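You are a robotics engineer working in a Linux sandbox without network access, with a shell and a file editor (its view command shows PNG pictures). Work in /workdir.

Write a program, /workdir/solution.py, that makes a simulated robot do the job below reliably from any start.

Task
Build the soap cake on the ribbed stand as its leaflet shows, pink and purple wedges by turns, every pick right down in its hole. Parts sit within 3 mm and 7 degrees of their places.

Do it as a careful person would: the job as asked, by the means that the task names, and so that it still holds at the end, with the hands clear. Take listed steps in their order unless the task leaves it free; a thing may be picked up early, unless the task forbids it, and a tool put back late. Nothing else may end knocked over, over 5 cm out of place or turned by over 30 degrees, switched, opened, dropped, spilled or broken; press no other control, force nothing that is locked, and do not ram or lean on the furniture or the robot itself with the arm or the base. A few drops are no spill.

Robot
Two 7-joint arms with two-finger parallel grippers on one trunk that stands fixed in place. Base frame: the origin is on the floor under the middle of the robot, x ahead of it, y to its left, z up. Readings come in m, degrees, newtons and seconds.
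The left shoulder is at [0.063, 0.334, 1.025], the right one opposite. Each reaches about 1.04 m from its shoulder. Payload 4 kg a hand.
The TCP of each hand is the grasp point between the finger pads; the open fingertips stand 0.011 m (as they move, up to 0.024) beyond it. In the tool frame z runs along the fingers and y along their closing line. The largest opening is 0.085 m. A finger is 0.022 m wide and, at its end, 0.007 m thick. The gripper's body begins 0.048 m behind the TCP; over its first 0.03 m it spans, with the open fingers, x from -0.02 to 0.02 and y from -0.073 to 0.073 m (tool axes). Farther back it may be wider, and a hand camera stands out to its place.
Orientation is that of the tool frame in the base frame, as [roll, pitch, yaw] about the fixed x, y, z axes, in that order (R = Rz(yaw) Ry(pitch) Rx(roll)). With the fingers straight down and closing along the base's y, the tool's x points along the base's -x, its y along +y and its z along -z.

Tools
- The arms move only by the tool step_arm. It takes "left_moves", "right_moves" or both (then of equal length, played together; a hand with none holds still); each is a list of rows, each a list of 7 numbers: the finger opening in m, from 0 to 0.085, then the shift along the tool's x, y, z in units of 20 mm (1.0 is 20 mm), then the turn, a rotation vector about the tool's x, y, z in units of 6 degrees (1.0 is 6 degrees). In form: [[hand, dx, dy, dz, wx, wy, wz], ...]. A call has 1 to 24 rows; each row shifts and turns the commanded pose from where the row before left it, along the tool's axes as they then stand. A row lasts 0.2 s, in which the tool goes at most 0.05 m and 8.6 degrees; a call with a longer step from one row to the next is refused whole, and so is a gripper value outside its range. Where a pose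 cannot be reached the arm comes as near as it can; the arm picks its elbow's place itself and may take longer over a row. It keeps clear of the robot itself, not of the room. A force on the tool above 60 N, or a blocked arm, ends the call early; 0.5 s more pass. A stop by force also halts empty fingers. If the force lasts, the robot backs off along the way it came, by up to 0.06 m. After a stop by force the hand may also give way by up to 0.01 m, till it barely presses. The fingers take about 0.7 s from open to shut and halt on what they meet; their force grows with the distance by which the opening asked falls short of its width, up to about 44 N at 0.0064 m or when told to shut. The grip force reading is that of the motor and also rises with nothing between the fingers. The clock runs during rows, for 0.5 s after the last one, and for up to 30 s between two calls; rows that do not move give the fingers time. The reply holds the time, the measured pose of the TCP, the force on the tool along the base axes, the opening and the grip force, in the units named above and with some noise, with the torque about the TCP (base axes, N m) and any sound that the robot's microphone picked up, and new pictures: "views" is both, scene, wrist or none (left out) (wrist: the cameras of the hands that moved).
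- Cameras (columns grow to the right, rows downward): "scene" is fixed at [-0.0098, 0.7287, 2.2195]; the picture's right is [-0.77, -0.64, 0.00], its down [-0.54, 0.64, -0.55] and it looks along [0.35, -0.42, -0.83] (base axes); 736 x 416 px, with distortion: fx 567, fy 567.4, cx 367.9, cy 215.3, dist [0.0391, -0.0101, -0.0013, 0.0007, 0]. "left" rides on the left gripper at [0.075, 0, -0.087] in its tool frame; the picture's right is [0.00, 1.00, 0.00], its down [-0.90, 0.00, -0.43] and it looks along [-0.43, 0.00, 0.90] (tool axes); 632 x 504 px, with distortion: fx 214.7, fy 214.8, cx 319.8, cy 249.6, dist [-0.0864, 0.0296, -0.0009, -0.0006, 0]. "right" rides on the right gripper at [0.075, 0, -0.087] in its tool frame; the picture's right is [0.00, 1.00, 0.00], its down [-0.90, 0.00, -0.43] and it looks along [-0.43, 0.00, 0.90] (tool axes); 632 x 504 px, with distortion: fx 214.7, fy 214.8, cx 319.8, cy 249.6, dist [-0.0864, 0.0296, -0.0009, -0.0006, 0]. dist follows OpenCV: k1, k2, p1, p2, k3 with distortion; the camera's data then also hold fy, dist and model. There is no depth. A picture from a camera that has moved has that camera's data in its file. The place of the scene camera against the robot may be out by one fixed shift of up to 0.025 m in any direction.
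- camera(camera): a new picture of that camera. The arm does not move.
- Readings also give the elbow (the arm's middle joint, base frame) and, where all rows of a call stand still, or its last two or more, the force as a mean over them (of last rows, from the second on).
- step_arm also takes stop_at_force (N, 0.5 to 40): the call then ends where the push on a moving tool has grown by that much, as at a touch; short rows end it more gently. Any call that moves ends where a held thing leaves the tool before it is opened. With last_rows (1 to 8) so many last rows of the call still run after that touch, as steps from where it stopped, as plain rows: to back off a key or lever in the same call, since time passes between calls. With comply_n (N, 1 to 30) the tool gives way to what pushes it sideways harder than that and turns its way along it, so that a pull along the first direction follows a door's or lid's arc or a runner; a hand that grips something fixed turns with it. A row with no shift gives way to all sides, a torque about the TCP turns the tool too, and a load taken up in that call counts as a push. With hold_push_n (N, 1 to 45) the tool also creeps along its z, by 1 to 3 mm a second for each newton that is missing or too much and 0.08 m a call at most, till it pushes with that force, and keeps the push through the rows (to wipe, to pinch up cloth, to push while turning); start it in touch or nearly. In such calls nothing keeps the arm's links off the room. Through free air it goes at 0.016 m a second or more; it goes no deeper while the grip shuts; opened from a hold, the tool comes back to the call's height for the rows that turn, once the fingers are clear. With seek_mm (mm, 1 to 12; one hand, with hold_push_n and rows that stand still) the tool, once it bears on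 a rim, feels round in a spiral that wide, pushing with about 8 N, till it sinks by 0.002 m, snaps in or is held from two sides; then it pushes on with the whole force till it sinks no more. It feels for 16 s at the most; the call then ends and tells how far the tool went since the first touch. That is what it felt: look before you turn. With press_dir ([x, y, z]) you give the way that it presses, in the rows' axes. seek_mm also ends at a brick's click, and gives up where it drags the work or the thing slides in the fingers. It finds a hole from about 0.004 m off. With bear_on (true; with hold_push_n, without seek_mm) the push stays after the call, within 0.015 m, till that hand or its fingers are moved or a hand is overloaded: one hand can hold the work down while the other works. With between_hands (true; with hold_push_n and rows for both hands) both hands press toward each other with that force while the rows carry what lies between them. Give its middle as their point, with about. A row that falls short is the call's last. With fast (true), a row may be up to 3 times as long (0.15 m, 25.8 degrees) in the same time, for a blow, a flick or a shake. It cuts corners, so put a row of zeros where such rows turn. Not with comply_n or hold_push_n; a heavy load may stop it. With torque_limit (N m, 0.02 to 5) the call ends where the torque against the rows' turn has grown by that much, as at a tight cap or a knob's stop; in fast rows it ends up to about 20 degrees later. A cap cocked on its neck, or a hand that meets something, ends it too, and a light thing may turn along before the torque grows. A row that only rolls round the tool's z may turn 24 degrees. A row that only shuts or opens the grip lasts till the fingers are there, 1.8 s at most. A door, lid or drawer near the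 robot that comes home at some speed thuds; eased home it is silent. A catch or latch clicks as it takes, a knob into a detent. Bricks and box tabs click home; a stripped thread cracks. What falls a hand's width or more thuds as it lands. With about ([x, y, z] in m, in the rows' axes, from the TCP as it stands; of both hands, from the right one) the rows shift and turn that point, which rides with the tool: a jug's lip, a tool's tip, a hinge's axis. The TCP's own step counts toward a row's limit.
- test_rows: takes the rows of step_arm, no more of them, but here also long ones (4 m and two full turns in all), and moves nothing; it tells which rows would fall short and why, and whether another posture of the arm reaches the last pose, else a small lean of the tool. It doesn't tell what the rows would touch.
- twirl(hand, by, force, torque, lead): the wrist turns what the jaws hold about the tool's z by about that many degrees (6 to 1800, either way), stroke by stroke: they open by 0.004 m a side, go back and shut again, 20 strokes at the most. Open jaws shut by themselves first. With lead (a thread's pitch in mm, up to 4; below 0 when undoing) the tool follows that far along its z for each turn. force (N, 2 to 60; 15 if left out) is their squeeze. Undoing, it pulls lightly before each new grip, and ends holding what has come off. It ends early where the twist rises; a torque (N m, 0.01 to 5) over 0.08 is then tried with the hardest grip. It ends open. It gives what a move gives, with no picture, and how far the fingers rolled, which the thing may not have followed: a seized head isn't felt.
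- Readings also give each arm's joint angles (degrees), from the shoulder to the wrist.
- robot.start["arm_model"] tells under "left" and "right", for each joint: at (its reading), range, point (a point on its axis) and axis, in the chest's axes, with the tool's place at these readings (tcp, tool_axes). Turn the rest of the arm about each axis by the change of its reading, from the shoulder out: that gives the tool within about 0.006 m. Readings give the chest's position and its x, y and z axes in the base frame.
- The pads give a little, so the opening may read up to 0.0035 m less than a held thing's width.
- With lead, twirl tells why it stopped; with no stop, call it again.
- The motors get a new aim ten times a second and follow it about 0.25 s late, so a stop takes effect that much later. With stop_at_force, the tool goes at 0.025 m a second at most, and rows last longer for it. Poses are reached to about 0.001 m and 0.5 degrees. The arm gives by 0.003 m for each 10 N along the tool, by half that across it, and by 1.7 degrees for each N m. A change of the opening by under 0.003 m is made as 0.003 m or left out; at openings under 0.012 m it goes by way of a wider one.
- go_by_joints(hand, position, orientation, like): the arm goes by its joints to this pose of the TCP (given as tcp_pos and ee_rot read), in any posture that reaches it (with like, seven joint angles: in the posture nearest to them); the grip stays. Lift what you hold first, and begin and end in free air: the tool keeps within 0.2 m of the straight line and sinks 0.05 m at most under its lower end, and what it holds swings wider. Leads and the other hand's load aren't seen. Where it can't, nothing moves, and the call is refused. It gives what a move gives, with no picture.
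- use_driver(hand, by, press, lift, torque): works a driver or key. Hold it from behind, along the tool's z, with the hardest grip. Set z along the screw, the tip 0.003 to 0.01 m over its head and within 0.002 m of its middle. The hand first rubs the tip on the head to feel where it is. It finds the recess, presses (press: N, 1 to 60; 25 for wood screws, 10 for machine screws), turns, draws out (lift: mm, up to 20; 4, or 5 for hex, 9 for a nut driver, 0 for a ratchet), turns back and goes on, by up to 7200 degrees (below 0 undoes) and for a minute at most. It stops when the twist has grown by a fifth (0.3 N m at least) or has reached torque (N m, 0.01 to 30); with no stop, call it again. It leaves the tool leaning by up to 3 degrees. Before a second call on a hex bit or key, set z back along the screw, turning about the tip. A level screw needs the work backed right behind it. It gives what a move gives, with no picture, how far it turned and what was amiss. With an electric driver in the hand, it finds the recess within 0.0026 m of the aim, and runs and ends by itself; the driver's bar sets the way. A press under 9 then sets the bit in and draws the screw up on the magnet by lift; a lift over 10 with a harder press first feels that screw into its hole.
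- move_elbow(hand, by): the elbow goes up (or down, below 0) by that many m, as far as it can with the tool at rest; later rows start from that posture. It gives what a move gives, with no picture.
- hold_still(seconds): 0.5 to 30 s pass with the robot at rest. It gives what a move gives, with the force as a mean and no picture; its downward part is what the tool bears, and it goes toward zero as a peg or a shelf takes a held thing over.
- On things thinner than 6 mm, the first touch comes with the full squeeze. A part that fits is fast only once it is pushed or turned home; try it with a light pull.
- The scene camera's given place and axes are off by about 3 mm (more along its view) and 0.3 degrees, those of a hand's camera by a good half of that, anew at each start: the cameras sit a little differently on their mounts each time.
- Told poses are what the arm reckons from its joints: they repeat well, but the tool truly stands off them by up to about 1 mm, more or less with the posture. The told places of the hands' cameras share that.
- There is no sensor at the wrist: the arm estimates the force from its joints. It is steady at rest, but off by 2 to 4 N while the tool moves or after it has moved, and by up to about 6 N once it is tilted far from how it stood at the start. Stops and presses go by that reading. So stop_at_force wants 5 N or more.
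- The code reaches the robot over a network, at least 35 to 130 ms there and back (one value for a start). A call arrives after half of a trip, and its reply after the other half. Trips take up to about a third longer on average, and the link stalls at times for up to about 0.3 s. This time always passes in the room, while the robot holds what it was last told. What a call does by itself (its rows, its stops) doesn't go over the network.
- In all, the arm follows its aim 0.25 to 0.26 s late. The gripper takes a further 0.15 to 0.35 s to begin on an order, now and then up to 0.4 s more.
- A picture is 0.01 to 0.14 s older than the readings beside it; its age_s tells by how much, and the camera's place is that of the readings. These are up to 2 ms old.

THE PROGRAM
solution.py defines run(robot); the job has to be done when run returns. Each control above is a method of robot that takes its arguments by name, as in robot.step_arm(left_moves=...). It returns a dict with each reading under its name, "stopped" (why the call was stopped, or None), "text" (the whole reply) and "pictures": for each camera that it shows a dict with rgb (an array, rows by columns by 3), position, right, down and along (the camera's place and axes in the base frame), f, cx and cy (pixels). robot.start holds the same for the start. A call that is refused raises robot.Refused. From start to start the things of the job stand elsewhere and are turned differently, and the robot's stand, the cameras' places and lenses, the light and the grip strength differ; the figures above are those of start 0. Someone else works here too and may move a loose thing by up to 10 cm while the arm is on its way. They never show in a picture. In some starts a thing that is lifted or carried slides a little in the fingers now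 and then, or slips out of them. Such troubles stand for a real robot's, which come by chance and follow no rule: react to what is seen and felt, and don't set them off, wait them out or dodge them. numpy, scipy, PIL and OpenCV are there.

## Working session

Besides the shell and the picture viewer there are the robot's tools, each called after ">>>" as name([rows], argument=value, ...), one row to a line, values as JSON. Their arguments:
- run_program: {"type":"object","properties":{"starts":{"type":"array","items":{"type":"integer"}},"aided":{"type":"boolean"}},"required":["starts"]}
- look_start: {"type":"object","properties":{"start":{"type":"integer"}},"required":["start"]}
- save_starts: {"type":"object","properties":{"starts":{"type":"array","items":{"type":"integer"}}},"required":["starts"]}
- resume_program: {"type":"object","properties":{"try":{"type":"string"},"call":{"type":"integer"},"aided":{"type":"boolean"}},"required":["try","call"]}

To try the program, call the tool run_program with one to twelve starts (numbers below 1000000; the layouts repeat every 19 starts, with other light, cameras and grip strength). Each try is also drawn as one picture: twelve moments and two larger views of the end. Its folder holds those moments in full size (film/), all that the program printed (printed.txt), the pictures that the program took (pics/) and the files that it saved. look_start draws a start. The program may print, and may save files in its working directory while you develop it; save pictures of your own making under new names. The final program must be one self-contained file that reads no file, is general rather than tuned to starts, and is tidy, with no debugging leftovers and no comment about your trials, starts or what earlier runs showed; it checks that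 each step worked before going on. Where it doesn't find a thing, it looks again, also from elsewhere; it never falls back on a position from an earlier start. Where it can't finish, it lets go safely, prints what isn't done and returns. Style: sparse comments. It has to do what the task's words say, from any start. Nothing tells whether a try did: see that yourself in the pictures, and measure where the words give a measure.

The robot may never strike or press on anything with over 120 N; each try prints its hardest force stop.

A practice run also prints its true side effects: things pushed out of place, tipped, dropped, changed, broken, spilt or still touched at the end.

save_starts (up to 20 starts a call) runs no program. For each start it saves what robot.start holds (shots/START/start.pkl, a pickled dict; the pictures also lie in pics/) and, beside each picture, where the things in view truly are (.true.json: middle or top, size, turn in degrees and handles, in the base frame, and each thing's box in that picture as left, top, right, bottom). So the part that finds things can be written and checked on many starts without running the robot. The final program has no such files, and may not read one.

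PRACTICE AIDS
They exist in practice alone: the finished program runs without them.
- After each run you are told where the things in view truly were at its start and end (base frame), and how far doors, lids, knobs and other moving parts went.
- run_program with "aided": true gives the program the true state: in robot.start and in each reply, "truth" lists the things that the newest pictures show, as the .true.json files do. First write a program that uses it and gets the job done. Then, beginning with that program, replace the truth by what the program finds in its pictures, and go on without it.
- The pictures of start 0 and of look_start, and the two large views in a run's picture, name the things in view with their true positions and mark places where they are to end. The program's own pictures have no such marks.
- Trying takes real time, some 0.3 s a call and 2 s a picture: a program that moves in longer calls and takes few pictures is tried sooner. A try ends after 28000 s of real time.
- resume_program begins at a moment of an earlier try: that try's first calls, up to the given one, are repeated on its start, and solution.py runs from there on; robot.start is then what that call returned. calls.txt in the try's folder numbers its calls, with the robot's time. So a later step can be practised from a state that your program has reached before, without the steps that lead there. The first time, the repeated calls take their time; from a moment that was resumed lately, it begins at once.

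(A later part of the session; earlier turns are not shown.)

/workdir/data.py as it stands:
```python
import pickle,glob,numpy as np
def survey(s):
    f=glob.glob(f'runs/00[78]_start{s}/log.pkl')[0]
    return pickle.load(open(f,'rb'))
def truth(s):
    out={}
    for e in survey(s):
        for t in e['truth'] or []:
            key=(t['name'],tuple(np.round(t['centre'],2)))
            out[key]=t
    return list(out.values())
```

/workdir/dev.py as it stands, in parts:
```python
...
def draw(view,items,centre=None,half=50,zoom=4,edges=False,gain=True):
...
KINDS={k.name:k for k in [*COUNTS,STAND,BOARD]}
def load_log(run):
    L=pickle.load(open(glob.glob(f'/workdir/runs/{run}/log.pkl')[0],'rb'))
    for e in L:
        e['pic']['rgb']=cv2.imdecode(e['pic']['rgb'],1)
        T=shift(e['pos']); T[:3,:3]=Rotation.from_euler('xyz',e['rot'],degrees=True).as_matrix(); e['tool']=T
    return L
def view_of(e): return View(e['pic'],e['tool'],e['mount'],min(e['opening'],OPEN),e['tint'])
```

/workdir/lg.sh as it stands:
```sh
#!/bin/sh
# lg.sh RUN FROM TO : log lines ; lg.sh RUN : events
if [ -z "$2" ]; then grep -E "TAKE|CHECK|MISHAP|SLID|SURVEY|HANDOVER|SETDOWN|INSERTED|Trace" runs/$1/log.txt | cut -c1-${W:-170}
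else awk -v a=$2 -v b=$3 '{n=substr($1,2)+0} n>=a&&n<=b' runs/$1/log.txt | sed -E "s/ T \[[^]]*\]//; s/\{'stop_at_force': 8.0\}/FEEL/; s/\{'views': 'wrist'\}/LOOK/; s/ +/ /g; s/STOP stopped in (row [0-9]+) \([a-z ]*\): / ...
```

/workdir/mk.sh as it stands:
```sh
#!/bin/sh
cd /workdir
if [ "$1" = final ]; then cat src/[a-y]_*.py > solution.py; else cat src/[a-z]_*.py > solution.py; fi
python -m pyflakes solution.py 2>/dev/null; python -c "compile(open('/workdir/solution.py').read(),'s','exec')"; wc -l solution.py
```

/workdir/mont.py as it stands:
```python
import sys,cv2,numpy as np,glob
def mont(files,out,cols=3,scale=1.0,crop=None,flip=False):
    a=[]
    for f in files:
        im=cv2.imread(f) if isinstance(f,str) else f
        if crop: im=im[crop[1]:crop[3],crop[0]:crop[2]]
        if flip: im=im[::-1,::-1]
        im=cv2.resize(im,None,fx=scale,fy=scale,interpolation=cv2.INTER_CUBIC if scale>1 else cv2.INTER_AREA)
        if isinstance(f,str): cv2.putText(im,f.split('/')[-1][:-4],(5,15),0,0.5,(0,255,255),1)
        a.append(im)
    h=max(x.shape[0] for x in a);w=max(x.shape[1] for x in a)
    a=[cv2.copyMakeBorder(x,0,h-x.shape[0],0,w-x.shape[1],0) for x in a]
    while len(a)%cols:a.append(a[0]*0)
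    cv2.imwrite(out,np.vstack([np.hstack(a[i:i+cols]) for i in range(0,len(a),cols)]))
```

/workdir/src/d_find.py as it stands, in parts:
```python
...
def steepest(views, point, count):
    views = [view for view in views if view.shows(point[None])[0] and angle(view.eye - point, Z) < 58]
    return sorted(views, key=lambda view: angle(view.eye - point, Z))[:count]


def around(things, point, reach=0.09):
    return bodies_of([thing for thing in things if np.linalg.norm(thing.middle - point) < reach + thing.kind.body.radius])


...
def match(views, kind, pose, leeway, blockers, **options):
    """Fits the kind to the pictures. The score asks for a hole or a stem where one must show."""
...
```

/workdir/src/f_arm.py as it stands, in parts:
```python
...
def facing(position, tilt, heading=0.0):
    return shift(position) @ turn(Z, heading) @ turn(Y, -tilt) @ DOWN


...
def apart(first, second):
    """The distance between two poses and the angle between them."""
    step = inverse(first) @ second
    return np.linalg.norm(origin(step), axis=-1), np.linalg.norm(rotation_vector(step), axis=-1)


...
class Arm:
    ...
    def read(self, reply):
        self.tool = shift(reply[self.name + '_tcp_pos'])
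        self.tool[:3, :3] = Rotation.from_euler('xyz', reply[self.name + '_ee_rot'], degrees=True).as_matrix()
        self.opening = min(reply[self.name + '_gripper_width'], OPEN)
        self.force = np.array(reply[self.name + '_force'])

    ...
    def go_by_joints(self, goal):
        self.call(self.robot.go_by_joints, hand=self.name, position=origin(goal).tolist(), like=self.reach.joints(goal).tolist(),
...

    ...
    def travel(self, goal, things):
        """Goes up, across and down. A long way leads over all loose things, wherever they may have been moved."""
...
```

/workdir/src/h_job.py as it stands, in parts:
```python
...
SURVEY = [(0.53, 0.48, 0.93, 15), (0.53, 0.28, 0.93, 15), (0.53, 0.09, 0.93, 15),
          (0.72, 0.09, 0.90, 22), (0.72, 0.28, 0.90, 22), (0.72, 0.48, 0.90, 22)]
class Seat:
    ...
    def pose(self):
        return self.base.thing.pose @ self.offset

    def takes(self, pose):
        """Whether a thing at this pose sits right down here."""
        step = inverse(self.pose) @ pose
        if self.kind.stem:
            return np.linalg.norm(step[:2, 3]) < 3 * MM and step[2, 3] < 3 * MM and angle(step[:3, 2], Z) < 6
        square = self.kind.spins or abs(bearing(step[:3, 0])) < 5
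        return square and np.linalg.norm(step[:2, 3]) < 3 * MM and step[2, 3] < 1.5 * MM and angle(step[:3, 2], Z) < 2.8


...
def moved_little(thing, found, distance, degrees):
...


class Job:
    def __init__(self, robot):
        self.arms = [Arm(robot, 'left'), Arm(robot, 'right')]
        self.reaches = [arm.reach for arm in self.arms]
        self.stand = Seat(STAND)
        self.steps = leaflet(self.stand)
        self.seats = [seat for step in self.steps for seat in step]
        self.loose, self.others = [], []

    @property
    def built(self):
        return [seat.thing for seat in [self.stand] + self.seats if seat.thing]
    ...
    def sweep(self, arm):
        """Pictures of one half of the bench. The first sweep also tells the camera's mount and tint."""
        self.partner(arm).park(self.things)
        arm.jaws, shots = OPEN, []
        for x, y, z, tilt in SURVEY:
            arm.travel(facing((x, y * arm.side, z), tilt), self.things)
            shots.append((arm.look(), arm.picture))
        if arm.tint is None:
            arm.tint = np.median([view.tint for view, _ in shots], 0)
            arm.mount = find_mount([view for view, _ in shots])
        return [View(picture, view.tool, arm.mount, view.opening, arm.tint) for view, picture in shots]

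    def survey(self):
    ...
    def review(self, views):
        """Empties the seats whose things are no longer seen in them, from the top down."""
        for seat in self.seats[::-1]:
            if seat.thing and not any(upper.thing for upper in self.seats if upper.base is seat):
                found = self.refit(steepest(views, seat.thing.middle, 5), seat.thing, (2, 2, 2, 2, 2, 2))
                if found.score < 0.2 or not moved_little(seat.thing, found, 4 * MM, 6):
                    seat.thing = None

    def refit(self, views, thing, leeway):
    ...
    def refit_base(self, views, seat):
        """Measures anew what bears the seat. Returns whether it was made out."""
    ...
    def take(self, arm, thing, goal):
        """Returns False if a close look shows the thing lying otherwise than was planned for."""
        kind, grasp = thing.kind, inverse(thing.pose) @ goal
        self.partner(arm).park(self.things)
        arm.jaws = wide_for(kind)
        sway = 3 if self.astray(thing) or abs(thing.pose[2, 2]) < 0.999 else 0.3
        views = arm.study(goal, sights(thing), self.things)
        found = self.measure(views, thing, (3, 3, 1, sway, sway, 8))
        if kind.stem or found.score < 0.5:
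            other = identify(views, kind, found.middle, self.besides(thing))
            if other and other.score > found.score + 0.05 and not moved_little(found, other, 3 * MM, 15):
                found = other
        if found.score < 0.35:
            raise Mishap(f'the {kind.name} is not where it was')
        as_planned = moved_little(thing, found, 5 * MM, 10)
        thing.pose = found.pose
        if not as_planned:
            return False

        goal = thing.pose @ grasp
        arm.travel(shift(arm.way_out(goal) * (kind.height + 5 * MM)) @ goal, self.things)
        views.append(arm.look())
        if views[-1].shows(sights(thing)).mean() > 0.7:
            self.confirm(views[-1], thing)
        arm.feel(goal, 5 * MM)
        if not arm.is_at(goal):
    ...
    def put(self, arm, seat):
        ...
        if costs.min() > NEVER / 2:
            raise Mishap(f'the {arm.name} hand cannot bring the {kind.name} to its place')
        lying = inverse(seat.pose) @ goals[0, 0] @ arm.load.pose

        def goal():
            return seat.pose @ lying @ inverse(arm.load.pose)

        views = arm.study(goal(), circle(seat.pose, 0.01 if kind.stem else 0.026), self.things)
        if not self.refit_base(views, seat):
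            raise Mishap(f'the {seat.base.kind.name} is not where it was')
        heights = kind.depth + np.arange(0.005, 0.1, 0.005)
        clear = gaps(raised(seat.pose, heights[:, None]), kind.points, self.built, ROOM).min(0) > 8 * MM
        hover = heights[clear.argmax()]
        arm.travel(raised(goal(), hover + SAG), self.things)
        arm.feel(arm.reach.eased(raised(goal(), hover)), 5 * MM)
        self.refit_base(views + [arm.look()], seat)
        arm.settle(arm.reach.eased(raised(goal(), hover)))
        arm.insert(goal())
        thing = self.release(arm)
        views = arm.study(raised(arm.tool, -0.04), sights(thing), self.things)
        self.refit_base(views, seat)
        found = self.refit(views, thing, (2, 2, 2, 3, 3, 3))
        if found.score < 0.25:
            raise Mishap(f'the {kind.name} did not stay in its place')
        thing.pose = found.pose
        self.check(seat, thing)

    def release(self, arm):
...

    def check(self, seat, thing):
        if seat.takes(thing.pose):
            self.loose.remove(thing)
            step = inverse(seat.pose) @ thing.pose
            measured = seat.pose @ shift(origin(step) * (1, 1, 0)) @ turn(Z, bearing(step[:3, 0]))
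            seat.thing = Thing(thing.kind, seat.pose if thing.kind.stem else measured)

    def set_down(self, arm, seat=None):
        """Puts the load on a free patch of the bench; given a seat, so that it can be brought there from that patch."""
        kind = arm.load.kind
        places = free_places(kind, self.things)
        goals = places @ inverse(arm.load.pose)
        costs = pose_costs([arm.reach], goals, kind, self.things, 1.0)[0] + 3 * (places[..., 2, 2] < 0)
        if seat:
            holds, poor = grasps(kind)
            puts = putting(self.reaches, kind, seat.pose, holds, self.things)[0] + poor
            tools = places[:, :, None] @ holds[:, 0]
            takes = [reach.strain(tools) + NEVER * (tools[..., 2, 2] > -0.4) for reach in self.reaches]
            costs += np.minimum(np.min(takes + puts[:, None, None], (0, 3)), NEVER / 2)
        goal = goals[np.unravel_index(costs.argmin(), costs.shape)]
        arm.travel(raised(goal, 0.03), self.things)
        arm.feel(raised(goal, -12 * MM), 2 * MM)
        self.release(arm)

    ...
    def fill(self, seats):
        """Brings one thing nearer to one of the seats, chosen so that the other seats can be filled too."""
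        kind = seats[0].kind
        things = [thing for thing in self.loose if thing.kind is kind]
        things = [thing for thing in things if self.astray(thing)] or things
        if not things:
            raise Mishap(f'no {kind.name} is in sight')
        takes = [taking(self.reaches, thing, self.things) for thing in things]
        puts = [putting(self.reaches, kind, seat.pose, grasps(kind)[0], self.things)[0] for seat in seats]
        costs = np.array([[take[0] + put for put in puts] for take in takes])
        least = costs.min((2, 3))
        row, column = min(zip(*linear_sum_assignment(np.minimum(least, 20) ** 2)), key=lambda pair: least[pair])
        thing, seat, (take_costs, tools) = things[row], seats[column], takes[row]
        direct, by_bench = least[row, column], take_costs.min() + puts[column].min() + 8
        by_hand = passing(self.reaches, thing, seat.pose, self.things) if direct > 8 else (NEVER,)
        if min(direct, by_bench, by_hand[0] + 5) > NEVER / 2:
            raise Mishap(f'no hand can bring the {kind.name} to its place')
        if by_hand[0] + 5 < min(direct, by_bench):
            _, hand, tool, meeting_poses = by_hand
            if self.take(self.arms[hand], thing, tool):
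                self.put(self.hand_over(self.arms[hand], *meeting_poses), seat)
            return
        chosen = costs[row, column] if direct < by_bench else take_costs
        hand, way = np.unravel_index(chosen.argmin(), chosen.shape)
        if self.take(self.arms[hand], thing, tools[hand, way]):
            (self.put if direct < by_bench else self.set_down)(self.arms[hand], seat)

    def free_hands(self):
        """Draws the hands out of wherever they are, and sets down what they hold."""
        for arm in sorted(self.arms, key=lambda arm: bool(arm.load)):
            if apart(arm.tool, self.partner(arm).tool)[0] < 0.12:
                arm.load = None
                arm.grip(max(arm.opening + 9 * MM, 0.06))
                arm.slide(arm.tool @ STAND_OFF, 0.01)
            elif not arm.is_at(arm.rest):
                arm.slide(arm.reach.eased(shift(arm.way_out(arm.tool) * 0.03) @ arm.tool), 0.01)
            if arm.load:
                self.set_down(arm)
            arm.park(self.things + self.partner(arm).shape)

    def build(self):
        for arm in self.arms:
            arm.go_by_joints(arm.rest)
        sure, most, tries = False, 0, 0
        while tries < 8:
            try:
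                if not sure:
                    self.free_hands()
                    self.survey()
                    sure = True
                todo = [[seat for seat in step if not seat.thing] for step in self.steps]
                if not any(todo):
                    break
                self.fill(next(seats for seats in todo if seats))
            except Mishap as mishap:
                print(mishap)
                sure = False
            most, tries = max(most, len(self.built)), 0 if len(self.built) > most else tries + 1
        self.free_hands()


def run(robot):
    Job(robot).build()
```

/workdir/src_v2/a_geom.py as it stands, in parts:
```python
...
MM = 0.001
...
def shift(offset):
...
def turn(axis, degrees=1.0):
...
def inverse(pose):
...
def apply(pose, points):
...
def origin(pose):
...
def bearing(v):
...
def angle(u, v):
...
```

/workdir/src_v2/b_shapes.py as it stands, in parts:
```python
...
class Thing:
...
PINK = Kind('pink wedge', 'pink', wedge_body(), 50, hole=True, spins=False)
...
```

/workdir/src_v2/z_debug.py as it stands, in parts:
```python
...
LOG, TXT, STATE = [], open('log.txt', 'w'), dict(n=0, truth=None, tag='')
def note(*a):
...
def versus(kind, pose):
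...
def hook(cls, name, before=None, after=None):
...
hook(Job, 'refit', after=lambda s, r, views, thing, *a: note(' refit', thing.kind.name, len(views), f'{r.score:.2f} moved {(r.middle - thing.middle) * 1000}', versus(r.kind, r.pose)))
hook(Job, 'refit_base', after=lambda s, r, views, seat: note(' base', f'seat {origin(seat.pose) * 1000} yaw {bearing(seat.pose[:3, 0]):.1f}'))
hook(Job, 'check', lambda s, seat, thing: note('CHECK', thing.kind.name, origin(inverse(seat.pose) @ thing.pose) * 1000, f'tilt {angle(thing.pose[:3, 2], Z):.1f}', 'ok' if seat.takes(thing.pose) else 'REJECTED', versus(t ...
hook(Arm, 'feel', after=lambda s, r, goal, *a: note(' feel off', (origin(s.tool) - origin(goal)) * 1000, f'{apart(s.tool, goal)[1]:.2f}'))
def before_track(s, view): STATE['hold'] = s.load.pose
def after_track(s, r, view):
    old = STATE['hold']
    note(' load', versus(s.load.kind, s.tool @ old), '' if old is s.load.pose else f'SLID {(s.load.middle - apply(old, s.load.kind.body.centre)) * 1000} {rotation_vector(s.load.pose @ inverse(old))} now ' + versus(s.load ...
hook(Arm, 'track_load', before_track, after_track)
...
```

```bash
cd /workdir && export OMP_NUM_THREADS=1 OPENBLAS_NUM_THREADS=1; python - <<'EOF'
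from dev import *
L=load_log('010_start0')
S=[e for e in L if e['n']>=270][:12]
print([(n[:4],(apply(p,PINK.body.centre)*1000).round(1).tolist()) for n,p in S[0]['things'] if 'wedge' in n])
seen={}
for e in S:
    for t in e['truth'] or []:
        if 'wedge' in t['name'] or 'stand' in t['name']: seen[str(t['centre'])]=(t['name'][:6],t.get('yaw'),t.get('tilt'))
print(seen)
V=[view_of(e) for e in S];T=[Thing(KINDS[n],p) for n,p in S[0]['things'] if n in KINDS]
t=[t for t in T if t.kind is PINK][1]
f=match(steepest(V,t.middle,5),t.kind,t.pose,(2,)*6,around([u for u in T if u is not t],t.middle))
ims=[draw(v,[(t.kind.marks,f.pose)],t.middle,45,4,True) for v in steepest(V,t.middle,4)]
cv2.imwrite('v/a.png',np.hstack(ims))
EOF
```

```text
[('pink', [748.3, 64.1, 792.3]), ('pink', [691.4, 120.5, 792.2]), ('pink', [637.9, 69.7, 792.3]), ('pink', [691.0, 10.5, 792.0]), ('purp', [734.8, 104.2, 792.2]), ('purp', [650.7, 29.9, 791.5]), ('purp', [552.4, -91.8, 762.5])]
{'[0.748, 0.064, 0.792]': ('pink s', -3.0, 0), '[0.695, 0.121, 0.792]': ('pink s', 87.0, 0), '[0.637, 0.07, 0.792]': ('pink s', 179.0, 0), '[0.69, 0.013, 0.792]': ('pink s', -92.0, 0), '[0.734, 0.104, 0.792]': ('purple', 42.0, 0), '[0.551, -0.092, 0.762]': ('purple', 178.0, 0), '[0.537, -0.175, 0.763]': ('purple', -27.0, 0), '[0.651, 0.03, 0.792]': ('purple', -138.0, 0)}
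```

View /workdir/v/a.png

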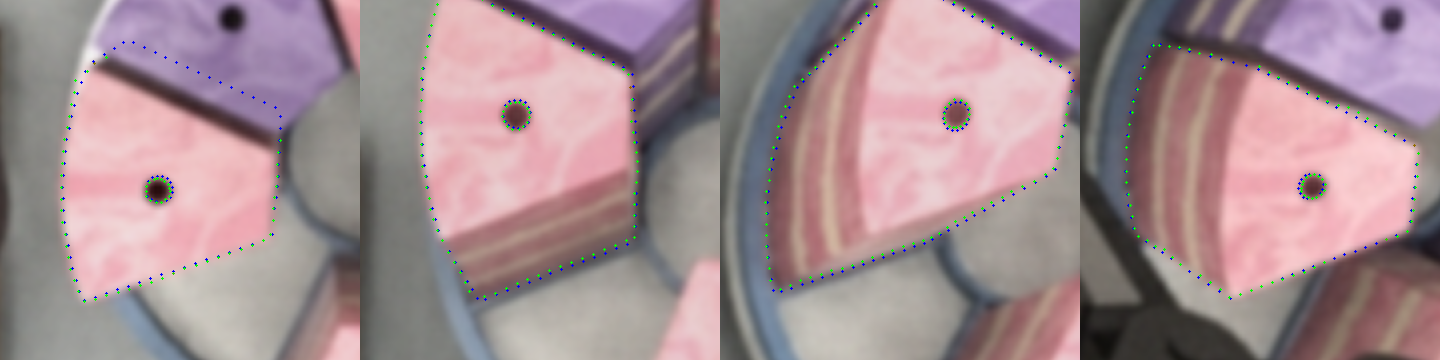

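```bash
cd /workdir && cat > ed.py <<'EOF'
def sub(path,old,new):
    path='/workdir/src/'+path
    s=open(path).read()
    assert s.count(old)==1,(path,old[:70],s.count(old))
    open(path,'w').write(s.replace(old,new))
def between(path,start,end,new):
    path='/workdir/src/'+path
    s=open(path).read()
    assert s.count(start)==1,(path,start,s.count(start))
    a=s.index(start);b=s.index(end,a) if end else len(s)
    open(path,'w').write(s[:a]+new+s[b:])
EOF
python - <<'EOF'
from ed import *
J='h_job.py'
sub(J,"square and np.linalg.norm(step[:2, 3]) < 3 * MM","square and np.linalg.norm(step[:2, 3]) < 2.5 * MM")
sub(J,"        self.loose, self.others = [], []\n\n","        self.loose, self.others = [], []\n        self.tries, self.chance = 0, np.random.default_rng(0)\n\n")
sub(J,'''        """Pictures of one half of the bench. The first sweep also tells the camera's mount and tint."""
''','''        """Pictures of one half of the bench, from other places after a failure. The first also tell the camera's mount and tint."""
''')
sub(J,'''        for x, y, z, tilt in SURVEY:
            arm.travel(facing((x, y * arm.side, z), tilt), self.things)
''','''        dx, dy = min(self.tries, 3) * self.chance.uniform((-0.02, -0.025), (0, 0.025))
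        for x, y, z, tilt in SURVEY:
            arm.travel(facing((x + dx, (y + dy) * arm.side, z), tilt), self.things)
''')
sub(J,"if found.score < 0.2 or not moved_little(seat.thing, found, 4 * MM, 6):","if found.score < 0.2 or not moved_little(seat.thing, found, 4.5 * MM, 4):")
sub(J,'''        """Returns False if a close look shows the thing lying otherwise than was planned for."""
''','''        """Returns False if a close look shows the thing lying otherwise than was planned for, or seated already."""
''')
sub(J,"        if not as_planned:\n","        if self.adopt(views, thing) or not as_planned:\n")
sub(J,'''        self.refit_base(views, seat)
        found = self.refit(views, thing, (2, 2, 2, 3, 3, 3))
''','''        found = self.refit(views, thing, (2, 2, 2, 3, 3, 3))
''')
sub(J,"        self.check(seat, thing)\n","        self.adopt(views, thing)\n")
between(J,"    def check(self, seat, thing):","    def set_down(",'''    def adopt(self, views, thing):
        """Makes the thing part of the cake if it is seen sitting right down in a free seat."""
        for seat in self.seats:
            if seat.kind is thing.kind and seat.base.thing and not seat.thing and apart(seat.pose, thing.pose)[0] < 0.01:
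                self.refit_base(views, seat)
                if seat.takes(thing.pose):
                    step = inverse(seat.pose) @ thing.pose
                    measured = seat.pose @ shift(origin(step) * (1, 1, 0)) @ turn(Z, bearing(step[:3, 0]))
                    seat.thing = Thing(thing.kind, seat.pose if thing.kind.stem else measured)
                    self.loose.remove(thing)
                    return True
        return False

''')
sub(J,'''        costs = np.array([[take[0] + put for put in puts] for take in takes])
''','''        costs = np.array([[take[0] + put for put in puts] for take in takes])
        costs += max(self.tries - 1, 0) * self.chance.random(costs.shape)
''')
between(J,"    def build(self):",None,'''    def build(self):
        """Fills the seats in the leaflet's order, till a fresh look at the bench shows them all filled."""
        known, most = False, 0
        while self.tries < 12:
            try:
                fresh = not known
                if fresh:
                    self.free_hands()
                    self.survey()
                todo = [seats for seats in ([seat for seat in step if not seat.thing] for step in self.steps) if seats]
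                if fresh and not todo:
                    return
                known = bool(todo)
                if todo:
                    self.fill(todo[0])
            except Mishap as mishap:
                print(mishap)
                known = False
            self.tries = 0 if len(self.built) > most else self.tries + 1
            most = max(most, len(self.built))

    def finish(self):
        for _ in range(3):
            try:
                self.free_hands()
                break
            except Mishap as mishap:
                print(mishap)
        missing = [seat.kind.name for seat in self.seats if not seat.thing]
        print('Not done: ' + ', '.join(missing) if missing else 'The cake is built.')


def run(robot):
    job = Job(robot)
    job.build()
    job.finish()
''')
sub(J,'''        for arm in sorted(self.arms, key=lambda arm: bool(arm.load)):
            if apart(''','''        for arm in sorted(self.arms, key=lambda arm: bool(arm.load)):
            if arm.tint is None:
                arm.go_by_joints(arm.rest)
            elif apart(''')
D='z_debug.py'
between(D,"hook(Job, 'check'","hook(Arm, 'feel'","""hook(Seat, 'takes', after=lambda seat, r, pose: note('CHECK', seat.kind.name, origin(inverse(seat.pose) @ pose) * 1000, f'tilt {angle(pose[:3, 2], Z):.1f}', 'ok' if r else 'REJECTED', versus(seat.kind, pose)))
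hook(Skin, 'track', after=lambda s, r, *a: STATE.update(merit=r[1]))
""")
sub(D,"note(' load', versus(","note(' load', f\"{STATE['merit']:.2f}\", versus(")
sub(D,"note(' base', f'seat","note(' base', r, f'seat")
EOF
./mk.sh; sed -n '/def free_hands/,/def build/p' src/h_job.py
```

```text
1561 solution.py
    def free_hands(self):
        """Draws the hands out of wherever they are, and sets down what they hold."""
        for arm in sorted(self.arms, key=lambda arm: bool(arm.load)):
            if arm.tint is None:
                arm.go_by_joints(arm.rest)
            elif apart(arm.tool, self.partner(arm).tool)[0] < 0.12:
                arm.load = None
                arm.grip(max(arm.opening + 9 * MM, 0.06))
                arm.slide(arm.tool @ STAND_OFF, 0.01)
            elif not arm.is_at(arm.rest):
                arm.slide(arm.reach.eased(shift(arm.way_out(arm.tool) * 0.03) @ arm.tool), 0.01)
            if arm.load:
                self.set_down(arm)
            arm.park(self.things + self.partner(arm).shape)

    def build(self):
```

```bash
cd /workdir && ./mk.sh && sed -n '/    def take(self, arm/,/    def set_down/p' src/h_job.py
```

```text
1561 solution.py
    def take(self, arm, thing, goal):
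        """Returns False if a close look shows the thing lying otherwise than was planned for, or seated already."""
        kind, grasp = thing.kind, inverse(thing.pose) @ goal
        self.partner(arm).park(self.things)
        arm.jaws = wide_for(kind)
        sway = 3 if self.astray(thing) or abs(thing.pose[2, 2]) < 0.999 else 0.3
        views = arm.study(goal, sights(thing), self.things)
        found = self.measure(views, thing, (3, 3, 1, sway, sway, 8))
        if kind.stem or found.score < 0.5:
            other = identify(views, kind, found.middle, self.besides(thing))
            if other and other.score > found.score + 0.05 and not moved_little(found, other, 3 * MM, 15):
                found = other
        if found.score < 0.35:
            raise Mishap(f'the {kind.name} is not where it was')
        as_planned = moved_little(thing, found, 5 * MM, 10)
        thing.pose = found.pose
        if self.adopt(views, thing) or not as_planned:
            return False

        goal = thing.pose @ grasp
        arm.travel(shift(arm.way_out(goal) * (kind.height + 5 * MM)) @ goal, self.things)
        views.append(arm.look())
        if views[-1].shows(sights(thing)).mean() > 0.7:
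            self.confirm(views[-1], thing)
        arm.feel(goal, 5 * MM)
        if not arm.is_at(goal):
            arm.slide(shift(arm.way_out(goal) * 0.03) @ arm.tool, 0.01)
            raise Mishap(f'the fingers met something on their way to the {kind.name}')
        views.append(arm.look())
        self.confirm(views[-1], thing)
        thing.pose = self.measure(views, thing, (2, 2, 1, sway, sway, 4)).pose
        arm.settle(thing.pose @ grasp)
        arm.close_on(kind, squeezed(kind, inverse(arm.tool) @ thing.pose))
        self.loose.remove(thing)
        arm.look()
        arm.slide(arm.reach.eased(raised(arm.tool, 0.02)), 5 * MM)
        return True

    def measure(self, views, thing, leeway):
        found = self.refit(views, thing, leeway)
        return found if self.astray(thing) else Thing(thing.kind, at_height(found, thing), found.score)

    def confirm(self, view, thing):
        found = self.refit([view], thing, (4, 4, 0.5, 0.3, 0.3, 4))
        if found.score < 0.2 or not moved_little(thing, found, 3 * MM, 6):
            raise Mishap(f'the {thing.kind.name} has moved')

    def hand_over(self, giver, given, taken):
        taker, kind = self.partner(giver), giver.load.kind
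        giver.travel(given, self.things)
        taker.jaws = wide_for(kind)
        taker.travel(taken @ STAND_OFF, self.things + giver.shape)
        taker.feel(taken, 5 * MM)
        taker.settle(taken)
        taker.close_on(kind, squeezed(kind, inverse(taker.tool) @ giver.tool @ giver.load.pose))
        giver.load = None
        giver.grip(wide_for(kind))
        giver.slide(given @ STAND_OFF, 0.01)
        taker.look()
        giver.park(self.things + taker.shape)
        return taker

    # -------- putting

    def put(self, arm, seat):
        kind = seat.kind
        holds = turn(Z, np.arange(0, 360, 10) if kind.spins else [0]) @ inverse(arm.load.pose)
        costs, goals = putting([arm.reach], kind, seat.pose, holds[None], self.things)
        if costs.min() > NEVER / 2:
            raise Mishap(f'the {arm.name} hand cannot bring the {kind.name} to its place')
        lying = inverse(seat.pose) @ goals[0, 0] @ arm.load.pose

        def goal():
            return seat.pose @ lying @ inverse(arm.load.pose)

        views = arm.study(goal(), circle(seat.pose, 0.01 if kind.stem else 0.026), self.things)
        if not self.refit_base(views, seat):
            raise Mishap(f'the {seat.base.kind.name} is not where it was')
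        heights = kind.depth + np.arange(0.005, 0.1, 0.005)
        clear = gaps(raised(seat.pose, heights[:, None]), kind.points, self.built, ROOM).min(0) > 8 * MM
        hover = heights[clear.argmax()]
        arm.travel(raised(goal(), hover + SAG), self.things)
        arm.feel(arm.reach.eased(raised(goal(), hover)), 5 * MM)
        self.refit_base(views + [arm.look()], seat)
        arm.settle(arm.reach.eased(raised(goal(), hover)))
        arm.insert(goal())
        thing = self.release(arm)
        views = arm.study(raised(arm.tool, -0.04), sights(thing), self.things)
        found = self.refit(views, thing, (2, 2, 2, 3, 3, 3))
        if found.score < 0.25:
            raise Mishap(f'the {kind.name} did not stay in its place')
        thing.pose = found.pose
        self.adopt(views, thing)

    def release(self, arm):
        thing = Thing(arm.load.kind, arm.tool @ arm.load.pose)
        self.loose.append(thing)
        arm.let_go(thing.kind)
        return thing

    def adopt(self, views, thing):
        """Makes the thing part of the cake if it is seen sitting right down in a free seat."""
        for seat in self.seats:
            if seat.kind is thing.kind and seat.base.thing and not seat.thing and apart(seat.pose, thing.pose)[0] < 0.01:
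                self.refit_base(views, seat)
                if seat.takes(thing.pose):
                    step = inverse(seat.pose) @ thing.pose
                    measured = seat.pose @ shift(origin(step) * (1, 1, 0)) @ turn(Z, bearing(step[:3, 0]))
                    seat.thing = Thing(thing.kind, seat.pose if thing.kind.stem else measured)
                    self.loose.remove(thing)
                    return True
        return False

    def set_down(self, arm, seat=None):
```

>>> run_program(starts=[1,2,3,5,13,17], aided=true)

```text
start 1: the program ran to its end; ended at 1264 s after 583 calls; force stops 0; side effects: none; picture: runs/012_start1/film.png
truly, at the start (base frame, m): pink soap wedge middle [0.552, 0.042, 0.762], turned 0.0 degrees; cream soap peony middle [0.858, 0.256, 0.755], turned -110.0 degrees; pink soap wedge middle [0.541, 0.123, 0.762], turned -179.0 degrees; cream soap peony middle [0.879, 0.101, 0.755], turned 22.0 degrees; pink soap wedge middle [0.547, 0.197, 0.762], turned 3.0 degrees; cream soap peony middle [0.622, 0.3, 0.755], turned 81.0 degrees; pink soap wedge middle [0.55, 0.287, 0.762], turned -176.0 degrees; cream soap peony middle [0.634, 0.049, 0.757], turned -42.0 degrees; purple soap wedge middle [0.553, -0.112, 0.762], turned 179.0 degrees; red soap peony middle [0.755, -0.357, 0.755], turned -63.0 degrees; purple soap wedge middle [0.533, -0.187, 0.762], turned -180.0 degrees; red soap peony middle [0.8, -0.29, 0.755], turned -118.0 degrees; purple soap wedge middle [0.54, -0.262, 0.762], turned -3.0 degrees; red soap peony middle [0.627, -0.361, 0.752], turned 8.0 degrees; purple soap wedge middle [0.53, -0.362, 0.762], turned -177.0 degrees; red soap peony middle [0.705, -0.255, 0.761],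 turned 120.0 degrees
truly, at the end (base frame, m): pink soap wedge middle [0.691, -0.089, 0.792], turned -90.0 degrees; cream soap peony middle [0.858, 0.256, 0.755], turned -110.0 degrees; pink soap wedge middle [0.636, -0.035, 0.792], turned -180.0 degrees; cream soap peony middle [0.879, 0.101, 0.755], turned 22.0 degrees; pink soap wedge middle [0.746, -0.034, 0.792], turned 0.0 degrees; cream soap peony middle [0.622, 0.3, 0.755], turned 81.0 degrees; pink soap wedge middle [0.69, 0.02, 0.792], turned 89.0 degrees; cream soap peony middle [0.628, 0.036, 0.755], turned -49.0 degrees; purple soap wedge middle [0.729, 0.004, 0.792], turned 44.0 degrees; red soap peony middle [0.755, -0.357, 0.755], turned -63.0 degrees; purple soap wedge middle [0.729, -0.074, 0.792], turned -45.0 degrees; red soap peony middle [0.8, -0.29, 0.755], turned -118.0 degrees; purple soap wedge middle [0.652, 0.004, 0.792], turned 135.0 degrees; red soap peony middle [0.627, -0.361, 0.752], turned 8.0 degrees; purple soap wedge middle [0.652, -0.074, 0.792], turned -135.0 degrees; red soap peony middle [0.705, -0.255, 0.761], turned 120.0 degrees
the left arm did not get where it was sent
no hand can bring the cream peony to its place
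the cream peony has moved
the fingers did not get hold of the cream peony
no hand can bring the cream peony to its place
the fingers did not get hold of the cream peony
the left arm did not get where it was sent
the fingers met something on their way to the cream peony
the cream peony has moved
Not done: cream peony, cream peony, cream peony, cream peony, red peony, red peony, red peony, red peony, tall round soap, fluted green soap, big yellow peony

start 2: the program ran to its end; ended at 1368 s after 727 calls; force stops 0; side effects: none; picture: runs/012_start2/film.png
truly, at the start (base frame, m): pink soap wedge middle [0.572, -0.004, 0.762], turned 5.0 degrees; cream soap peony middle [0.876, -0.021, 0.755], turned -130.0 degrees; pink soap wedge middle [0.601, 0.072, 0.762], turned 178.0 degrees; cream soap peony middle [0.671, 0.119, 0.761], turned -21.0 degrees; pink soap wedge middle [0.597, 0.147, 0.762], turned 3.0 degrees; cream soap peony middle [0.673, 0.269, 0.755], turned 56.0 degrees; pink soap wedge middle [0.593, 0.223, 0.762], turned 178.0 degrees; cream soap peony middle [0.873, 0.206, 0.755], turned 7.0 degrees; purple soap wedge middle [0.586, -0.157, 0.762], turned 0.0 degrees; red soap peony middle [0.688, -0.25, 0.761], turned -90.0 degrees; purple soap wedge middle [0.601, -0.242, 0.762], turned 178.0 degrees; red soap peony middle [0.552, -0.31, 0.755], turned 126.0 degrees; purple soap wedge middle [0.581, -0.381, 0.762], turned 2.0 degrees; red soap peony middle [0.836, -0.213, 0.755], turned -132.0 degrees; purple soap wedge middle [0.57, -0.502, 0.762], turned 3.0 degrees; red soap peony middle [0.791, -0.344, 0.753], turned 85.0 degrees
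truly, at the end (base frame, m): pink soap wedge middle [0.741, -0.14, 0.792], turned -90.0 degrees; cream soap peony middle [0.741, -0.028, 0.818], turned -150.0 degrees; pink soap wedge middle [0.685, -0.084, 0.792], turned 180.0 degrees; cream soap peony middle [0.741, -0.141, 0.818], turned -78.0 degrees; pink soap wedge middle [0.796, -0.085, 0.792], turned -1.0 degrees; cream soap peony middle [0.799, -0.085, 0.818], turned -142.0 degrees; pink soap wedge middle [0.74, -0.03, 0.792], turned 90.0 degrees; cream soap peony middle [0.684, -0.085, 0.818], turned -71.0 degrees; purple soap wedge middle [0.78, -0.046, 0.792], turned 45.0 degrees; red soap peony middle [0.701, -0.127, 0.818], turned 35.0 degrees; purple soap wedge middle [0.78, -0.124, 0.792], turned -45.0 degrees; red soap peony middle [0.7, -0.046, 0.818], turned 126.0 degrees; purple soap wedge middle [0.702, -0.047, 0.792], turned 135.0 degrees; red soap peony middle [0.781, -0.125, 0.818], turned -35.0 degrees; purple soap wedge middle [0.702, -0.125, 0.792], turned -135.0 degrees; red soap peony middle [0.782, -0.045, 0.818], turned 60.0 degrees
the red peony has moved
The cake is built.

start 3: the program ran to its end; ended at 1607 s after 878 calls; force stops 0; side effects: none; picture: runs/012_start3/film.png
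truly, at the start (base frame, m): pink soap wedge middle [0.529, 0.095, 0.762], turned 3.0 degrees; cream soap peony middle [0.716, 0.353, 0.753], turned 152.0 degrees; pink soap wedge middle [0.551, 0.172, 0.762], turned 178.0 degrees; cream soap peony middle [0.634, 0.247, 0.761], turned -20.0 degrees; pink soap wedge middle [0.547, 0.247, 0.762], turned 3.0 degrees; cream soap peony middle [0.498, 0.41, 0.755], turned 171.0 degrees; pink soap wedge middle [0.556, 0.323, 0.762], turned -179.0 degrees; cream soap peony middle [0.873, 0.245, 0.755], turned 100.0 degrees; purple soap wedge middle [0.547, -0.067, 0.762], turned -2.0 degrees; red soap peony middle [0.518, -0.421, 0.755], turned -23.0 degrees; purple soap wedge middle [0.551, -0.142, 0.762], turned 178.0 degrees; red soap peony middle [0.708, -0.296, 0.753], turned -121.0 degrees; purple soap wedge middle [0.53, -0.223, 0.762], turned 2.0 degrees; red soap peony middle [0.79, -0.119, 0.755], turned -106.0 degrees; purple soap wedge middle [0.551, -0.311, 0.762], turned 87.0 degrees; red soap peony middle [0.7, -0.19, 0.761], turned 122.0 degrees
truly, at the end (base frame, m): pink soap wedge middle [0.69, -0.039, 0.792], turned -90.0 degrees; cream soap peony middle [0.634, 0.015, 0.818], turned -44.0 degrees; pink soap wedge middle [0.688, 0.072, 0.792], turned 90.0 degrees; cream soap peony middle [0.688, 0.074, 0.818], turned -125.0 degrees; pink soap wedge middle [0.746, 0.015, 0.792], turned 0.0 degrees; cream soap peony middle [0.749, 0.015, 0.818], turned 22.0 degrees; pink soap wedge middle [0.636, 0.015, 0.792], turned -180.0 degrees; cream soap peony middle [0.69, -0.041, 0.818], turned 99.0 degrees; purple soap wedge middle [0.729, 0.054, 0.792], turned 45.0 degrees; red soap peony middle [0.65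, -0.024, 0.818], turned -178.0 degrees; purple soap wedge middle [0.651, 0.054, 0.792], turned 135.0 degrees; red soap peony middle [0.731, 0.056, 0.818], turned -59.0 degrees; purple soap wedge middle [0.729, -0.023, 0.792], turned -45.0 degrees; red soap peony middle [0.73, -0.025, 0.818], turned -74.0 degrees; purple soap wedge middle [0.651, -0.023, 0.792], turned -136.0 degrees; red soap peony middle [0.65, 0.056, 0.818], turned 46.0 degrees
the purple wedge does not go into its place
the cream peony is not where it was
the red peony slipped out of the right hand
The cake is built.

start 5: the program ran to its end; ended at 1239 s after 684 calls; force stops 0; side effects: none; picture: runs/012_start5/film.png
truly, at the start (base frame, m): pink soap wedge middle [0.544, 0.096, 0.762], turned 5.0 degrees; cream soap peony middle [0.639, 0.169, 0.761], turned -90.0 degrees; pink soap wedge middle [0.551, 0.172, 0.762], turned 178.0 degrees; cream soap peony middle [0.639, 0.235, 0.761], turned -20.0 degrees; pink soap wedge middle [0.547, 0.247, 0.762], turned 3.0 degrees; cream soap peony middle [0.627, 0.351, 0.755], turned 117.0 degrees; pink soap wedge middle [0.541, 0.329, 0.762], turned -177.0 degrees; cream soap peony middle [0.775, 0.338, 0.755], turned -105.0 degrees; purple soap wedge middle [0.548, -0.059, 0.762], turned 179.0 degrees; red soap peony middle [0.778, -0.134, 0.755], turned -157.0 degrees; purple soap wedge middle [0.536, -0.141, 0.762], turned 110.0 degrees; red soap peony middle [0.8, -0.303, 0.755], turned -176.0 degrees; purple soap wedge middle [0.547, -0.217, 0.762], turned 3.0 degrees; red soap peony middle [0.772, -0.23, 0.755], turned -72.0 degrees; purple soap wedge middle [0.534, -0.299, 0.762], turned -171.0 degrees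; red soap peony middle [0.531, -0.411, 0.755], turned 74.0 degrees
truly, at the end (base frame, m): pink soap wedge middle [0.69, -0.039, 0.792], turned -90.0 degrees; cream soap peony middle [0.633, 0.016, 0.818], turned 84.0 degrees; pink soap wedge middle [0.69, 0.07, 0.792], turned 89.0 degrees; pink soap wedge middle [0.746, 0.015, 0.792], turned 0.0 degrees; cream soap peony middle [0.749, 0.015, 0.818], turned -35.0 degrees; pink soap wedge middle [0.635, 0.015, 0.792], turned 180.0 degrees; cream soap peony middle [0.689, -0.041, 0.818], turned -110.0 degrees; purple soap wedge middle [0.73, 0.054, 0.792], turned 45.0 degrees; red soap peony middle [0.731, 0.056, 0.818], turned -179.0 degrees; purple soap wedge middle [0.652, 0.055, 0.792], turned 135.0 degrees; red soap peony middle [0.73, -0.026, 0.818], turned -136.0 degrees; purple soap wedge middle [0.729, -0.024, 0.792], turned -45.0 degrees; red soap peony middle [0.651, -0.024, 0.818], turned 58.0 degrees; purple soap wedge middle [0.651, -0.023, 0.792], turned -135.0 degrees; red soap peony middle [0.65, 0.056, 0.818], turned 66.0 degrees; tall round soap middle [0.691, 0.015, 0.807], turned -151.0 degrees
The cake is built.

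start 13: the program ran to its end; ended at 1289 s after 699 calls; force stops 0; side effects: none; picture: runs/012_start13/film.png
truly, at the start (base frame, m): pink soap wedge middle [0.547, 0.097, 0.762], turned -2.0 degrees; cream soap peony middle [0.641, 0.13, 0.753], turned -7.0 degrees; pink soap wedge middle [0.551, 0.172, 0.762], turned 178.0 degrees; cream soap peony middle [0.749, 0.231, 0.752], turned -97.0 degrees; pink soap wedge middle [0.557, 0.249, 0.762], turned 0.0 degrees; cream soap peony middle [0.579, 0.317, 0.755], turned -63.0 degrees; pink soap wedge middle [0.512, 0.399, 0.762], turned -173.0 degrees; cream soap peony middle [0.849, 0.236, 0.755], turned -152.0 degrees; purple soap wedge middle [0.547, -0.067, 0.762], turned -2.0 degrees; red soap peony middle [0.601, -0.127, 0.753], turned -90.0 degrees; purple soap wedge middle [0.551, -0.142, 0.762], turned 178.0 degrees; red soap peony middle [0.769, -0.295, 0.755], turned -90.0 degrees; purple soap wedge middle [0.53, -0.229, 0.762], turned -13.0 degrees; red soap peony middle [0.645, -0.314, 0.752], turned -5.0 degrees; purple soap wedge middle [0.548, -0.323, 0.762], turned 114.0 degrees; red soap peony middle [0.705, -0.205, 0.761], turned 120.0 degrees
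truly, at the end (base frame, m): pink soap wedge middle [0.691, -0.04, 0.792], turned -90.0 degrees; cream soap peony middle [0.692, -0.043, 0.818], turned 80.0 degrees; pink soap wedge middle [0.691, 0.07, 0.792], turned 90.0 degrees; cream soap peony middle [0.748, 0.014, 0.818], turned -178.0 degrees; pink soap wedge middle [0.635, 0.015, 0.792], turned -180.0 degrees; cream soap peony middle [0.633, 0.014, 0.818], turned -178.0 degrees; pink soap wedge middle [0.746, 0.014, 0.792], turned 0.0 degrees; cream soap peony middle [0.691, 0.072, 0.818], turned -148.0 degrees; purple soap wedge middle [0.729, 0.053, 0.792], turned 45.0 degrees; red soap peony middle [0.731, 0.055, 0.818], turned 49.0 degrees; purple soap wedge middle [0.651, 0.055, 0.792], turned 135.0 degrees; red soap peony middle [0.65, 0.056, 0.818], turned -46.0 degrees; purple soap wedge middle [0.73, -0.023, 0.792], turned -45.0 degrees; red soap peony middle [0.731, -0.025, 0.818], turned 116.0 degrees; purple soap wedge middle [0.651, -0.023, 0.792], turned -135.0 degrees; red soap peony middle [0.65, -0.025, 0.818], turned 176.0 degrees
The cake is built.

start 17: the program ran to its end; ended at 1259 s after 681 calls; force stops 0; side effects: none; picture: runs/012_start17/film.png
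truly, at the start (base frame, m): pink soap wedge middle [0.583, 0.187, 0.762], turned -5.0 degrees; cream soap peony middle [0.659, 0.451, 0.753], turned -178.0 degrees; pink soap wedge middle [0.599, 0.264, 0.762], turned -178.0 degrees; cream soap peony middle [0.72, 0.454, 0.752], turned 45.0 degrees; pink soap wedge middle [0.6, 0.346, 0.762], turned 7.0 degrees; cream soap peony middle [0.916, 0.332, 0.755], turned 75.0 degrees; pink soap wedge middle [0.575, 0.432, 0.762], turned 63.0 degrees; cream soap peony middle [0.834, 0.439, 0.755], turned 9.0 degrees; purple soap wedge middle [0.597, 0.033, 0.762], turned -2.0 degrees; red soap peony middle [0.689, -0.039, 0.761], turned -90.0 degrees; purple soap wedge middle [0.587, -0.042, 0.762], turned -180.0 degrees; red soap peony middle [0.689, -0.105, 0.761], turned -20.0 degrees; purple soap wedge middle [0.578, -0.16, 0.762], turned -11.0 degrees; red soap peony middle [0.728, -0.211, 0.753], turned 69.0 degrees; purple soap wedge middle [0.576, -0.274, 0.763], turned 84.0 degrees; red soap peony middle [0.811, -0.079, 0.755], turned 88.0 degrees
truly, at the end (base frame, m): pink soap wedge middle [0.796, 0.116, 0.792], turned 1.0 degrees; cream soap peony middle [0.684, 0.116, 0.818], turned -15.0 degrees; pink soap wedge middle [0.741, 0.06, 0.792], turned -89.0 degrees; cream soap peony middle [0.741, 0.172, 0.818], turned -29.0 degrees; pink soap wedge middle [0.686, 0.116, 0.792], turned 180.0 degrees; cream soap peony middle [0.799, 0.116, 0.818], turned 8.0 degrees; pink soap wedge middle [0.741, 0.171, 0.792], turned 90.0 degrees; cream soap peony middle [0.74, 0.058, 0.818], turned 2.0 degrees; purple soap wedge middle [0.702, 0.154, 0.792], turned 135.0 degrees; red soap peony middle [0.7, 0.075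, 0.818], turned -108.0 degrees; purple soap wedge middle [0.701, 0.076, 0.792], turned -135.0 degrees; red soap peony middle [0.781, 0.155, 0.818], turned -31.0 degrees; purple soap wedge middle [0.78, 0.154, 0.792], turned 45.0 degrees; red soap peony middle [0.701, 0.156, 0.818], turned -147.0 degrees; purple soap wedge middle [0.779, 0.076, 0.792], turned -45.0 degrees; tall round soap middle [0.741, 0.115, 0.807], turned -81.0 degrees
The cake is built.
```

```bash
cd /workdir && ls runs/012_start2/film | head -20; W=175 ./lg.sh 012_start1 | tail -32
```

```text
00_0s.png
01_38s.png
02_106s.png
03_166s.png
04_230s.png
05_323s.png
06_455s.png
07_632s.png
08_829s.png
09_1037s.png
10_1212s.png
11_1368s.png
[232] INSERTED calls 2 off [-0.26 -0.94  0.54] F [ 1.3 -0.3  1.8]
[238] CHECK purple wedge [ 0.2  -0.97 -0.66] tilt 0.1 ok at [728.21 -72.56 791.84] err [-0.79  1.44 -0.16] tilt 0.1/0 dyaw -0.2
[238] TAKE purple wedge left at [ 553.2  -110.5   762.68] err [0.2  1.5  0.68] tilt 0.0/0 dyaw -0.1 hand tilt 7
[265] INSERTED calls 6 off [-0.62  0.34  0.59] F [1.7 2.1 1.3]
[271] CHECK purple wedge [ 0.12  0.12 -0.64] tilt 0.4 ok at [728.88   3.08 791.85] err [-0.12 -0.92 -0.15] tilt 0.4/0 dyaw 0.4
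[271] TAKE cream peony left at [634.4   49.2  756.61] err [-3.6   5.2   1.61] tilt 160.0/180 hand tilt 6
[275] TAKE cream peony left at [637.83  42.95 754.88] err [-0.17 -1.05 -0.12] tilt 180.0/180 hand tilt 7
[281] MISHAP the left arm did not get where it was sent
[284] SURVEY
[310] MISHAP no hand can bring the cream peony to its place
[313] SURVEY
[339] TAKE cream peony right at [639.39  43.93 752.4 ] err [ 1.39 -0.07 -2.6 ] tilt 40.8/180 hand tilt 57
[343] TAKE cream peony left at [637.52  44.94 754.86] err [-0.48  0.94 -0.14] tilt 179.9/180 hand tilt 7
[352] MISHAP the cream peony has moved
[355] SURVEY
[381] TAKE cream peony left at [638.11  43.2  752.4 ] err [ 0.11 -0.8  -2.6 ] tilt 40.8/180 hand tilt 20
[394] MISHAP the fingers did not get hold of the cream peony
[397] SURVEY
[423] MISHAP no hand can bring the cream peony to its place
[426] SURVEY
[452] TAKE cream peony left at [632.57  39.23 752.45] err [-0.43  0.23 -2.55] tilt 40.8/180 hand tilt 19
[465] MISHAP the fingers did not get hold of the cream peony
[468] SURVEY
[494] TAKE cream peony right at [629.38  35.85 752.37] err [ 1.38 -0.15 -2.63] tilt 40.8/180 hand tilt 57
[498] TAKE cream peony left at [627.59  36.83 754.59] err [-0.41  0.83 -0.41] tilt 179.9/180 hand tilt 7
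[506] MISHAP the left arm did not get where it was sent
[509] SURVEY
[535] TAKE cream peony right at [629.54  35.53 752.38] err [ 1.54 -0.47 -2.62] tilt 40.8/180 hand tilt 57
[543] MISHAP the fingers met something on their way to the cream peony
[546] SURVEY
[572] TAKE cream peony left at [628.24  35.56 755.08] err [ 0.24 -0.44  0.08] tilt 180.0/180 hand tilt 15
[580] MISHAP the cream peony has moved
```

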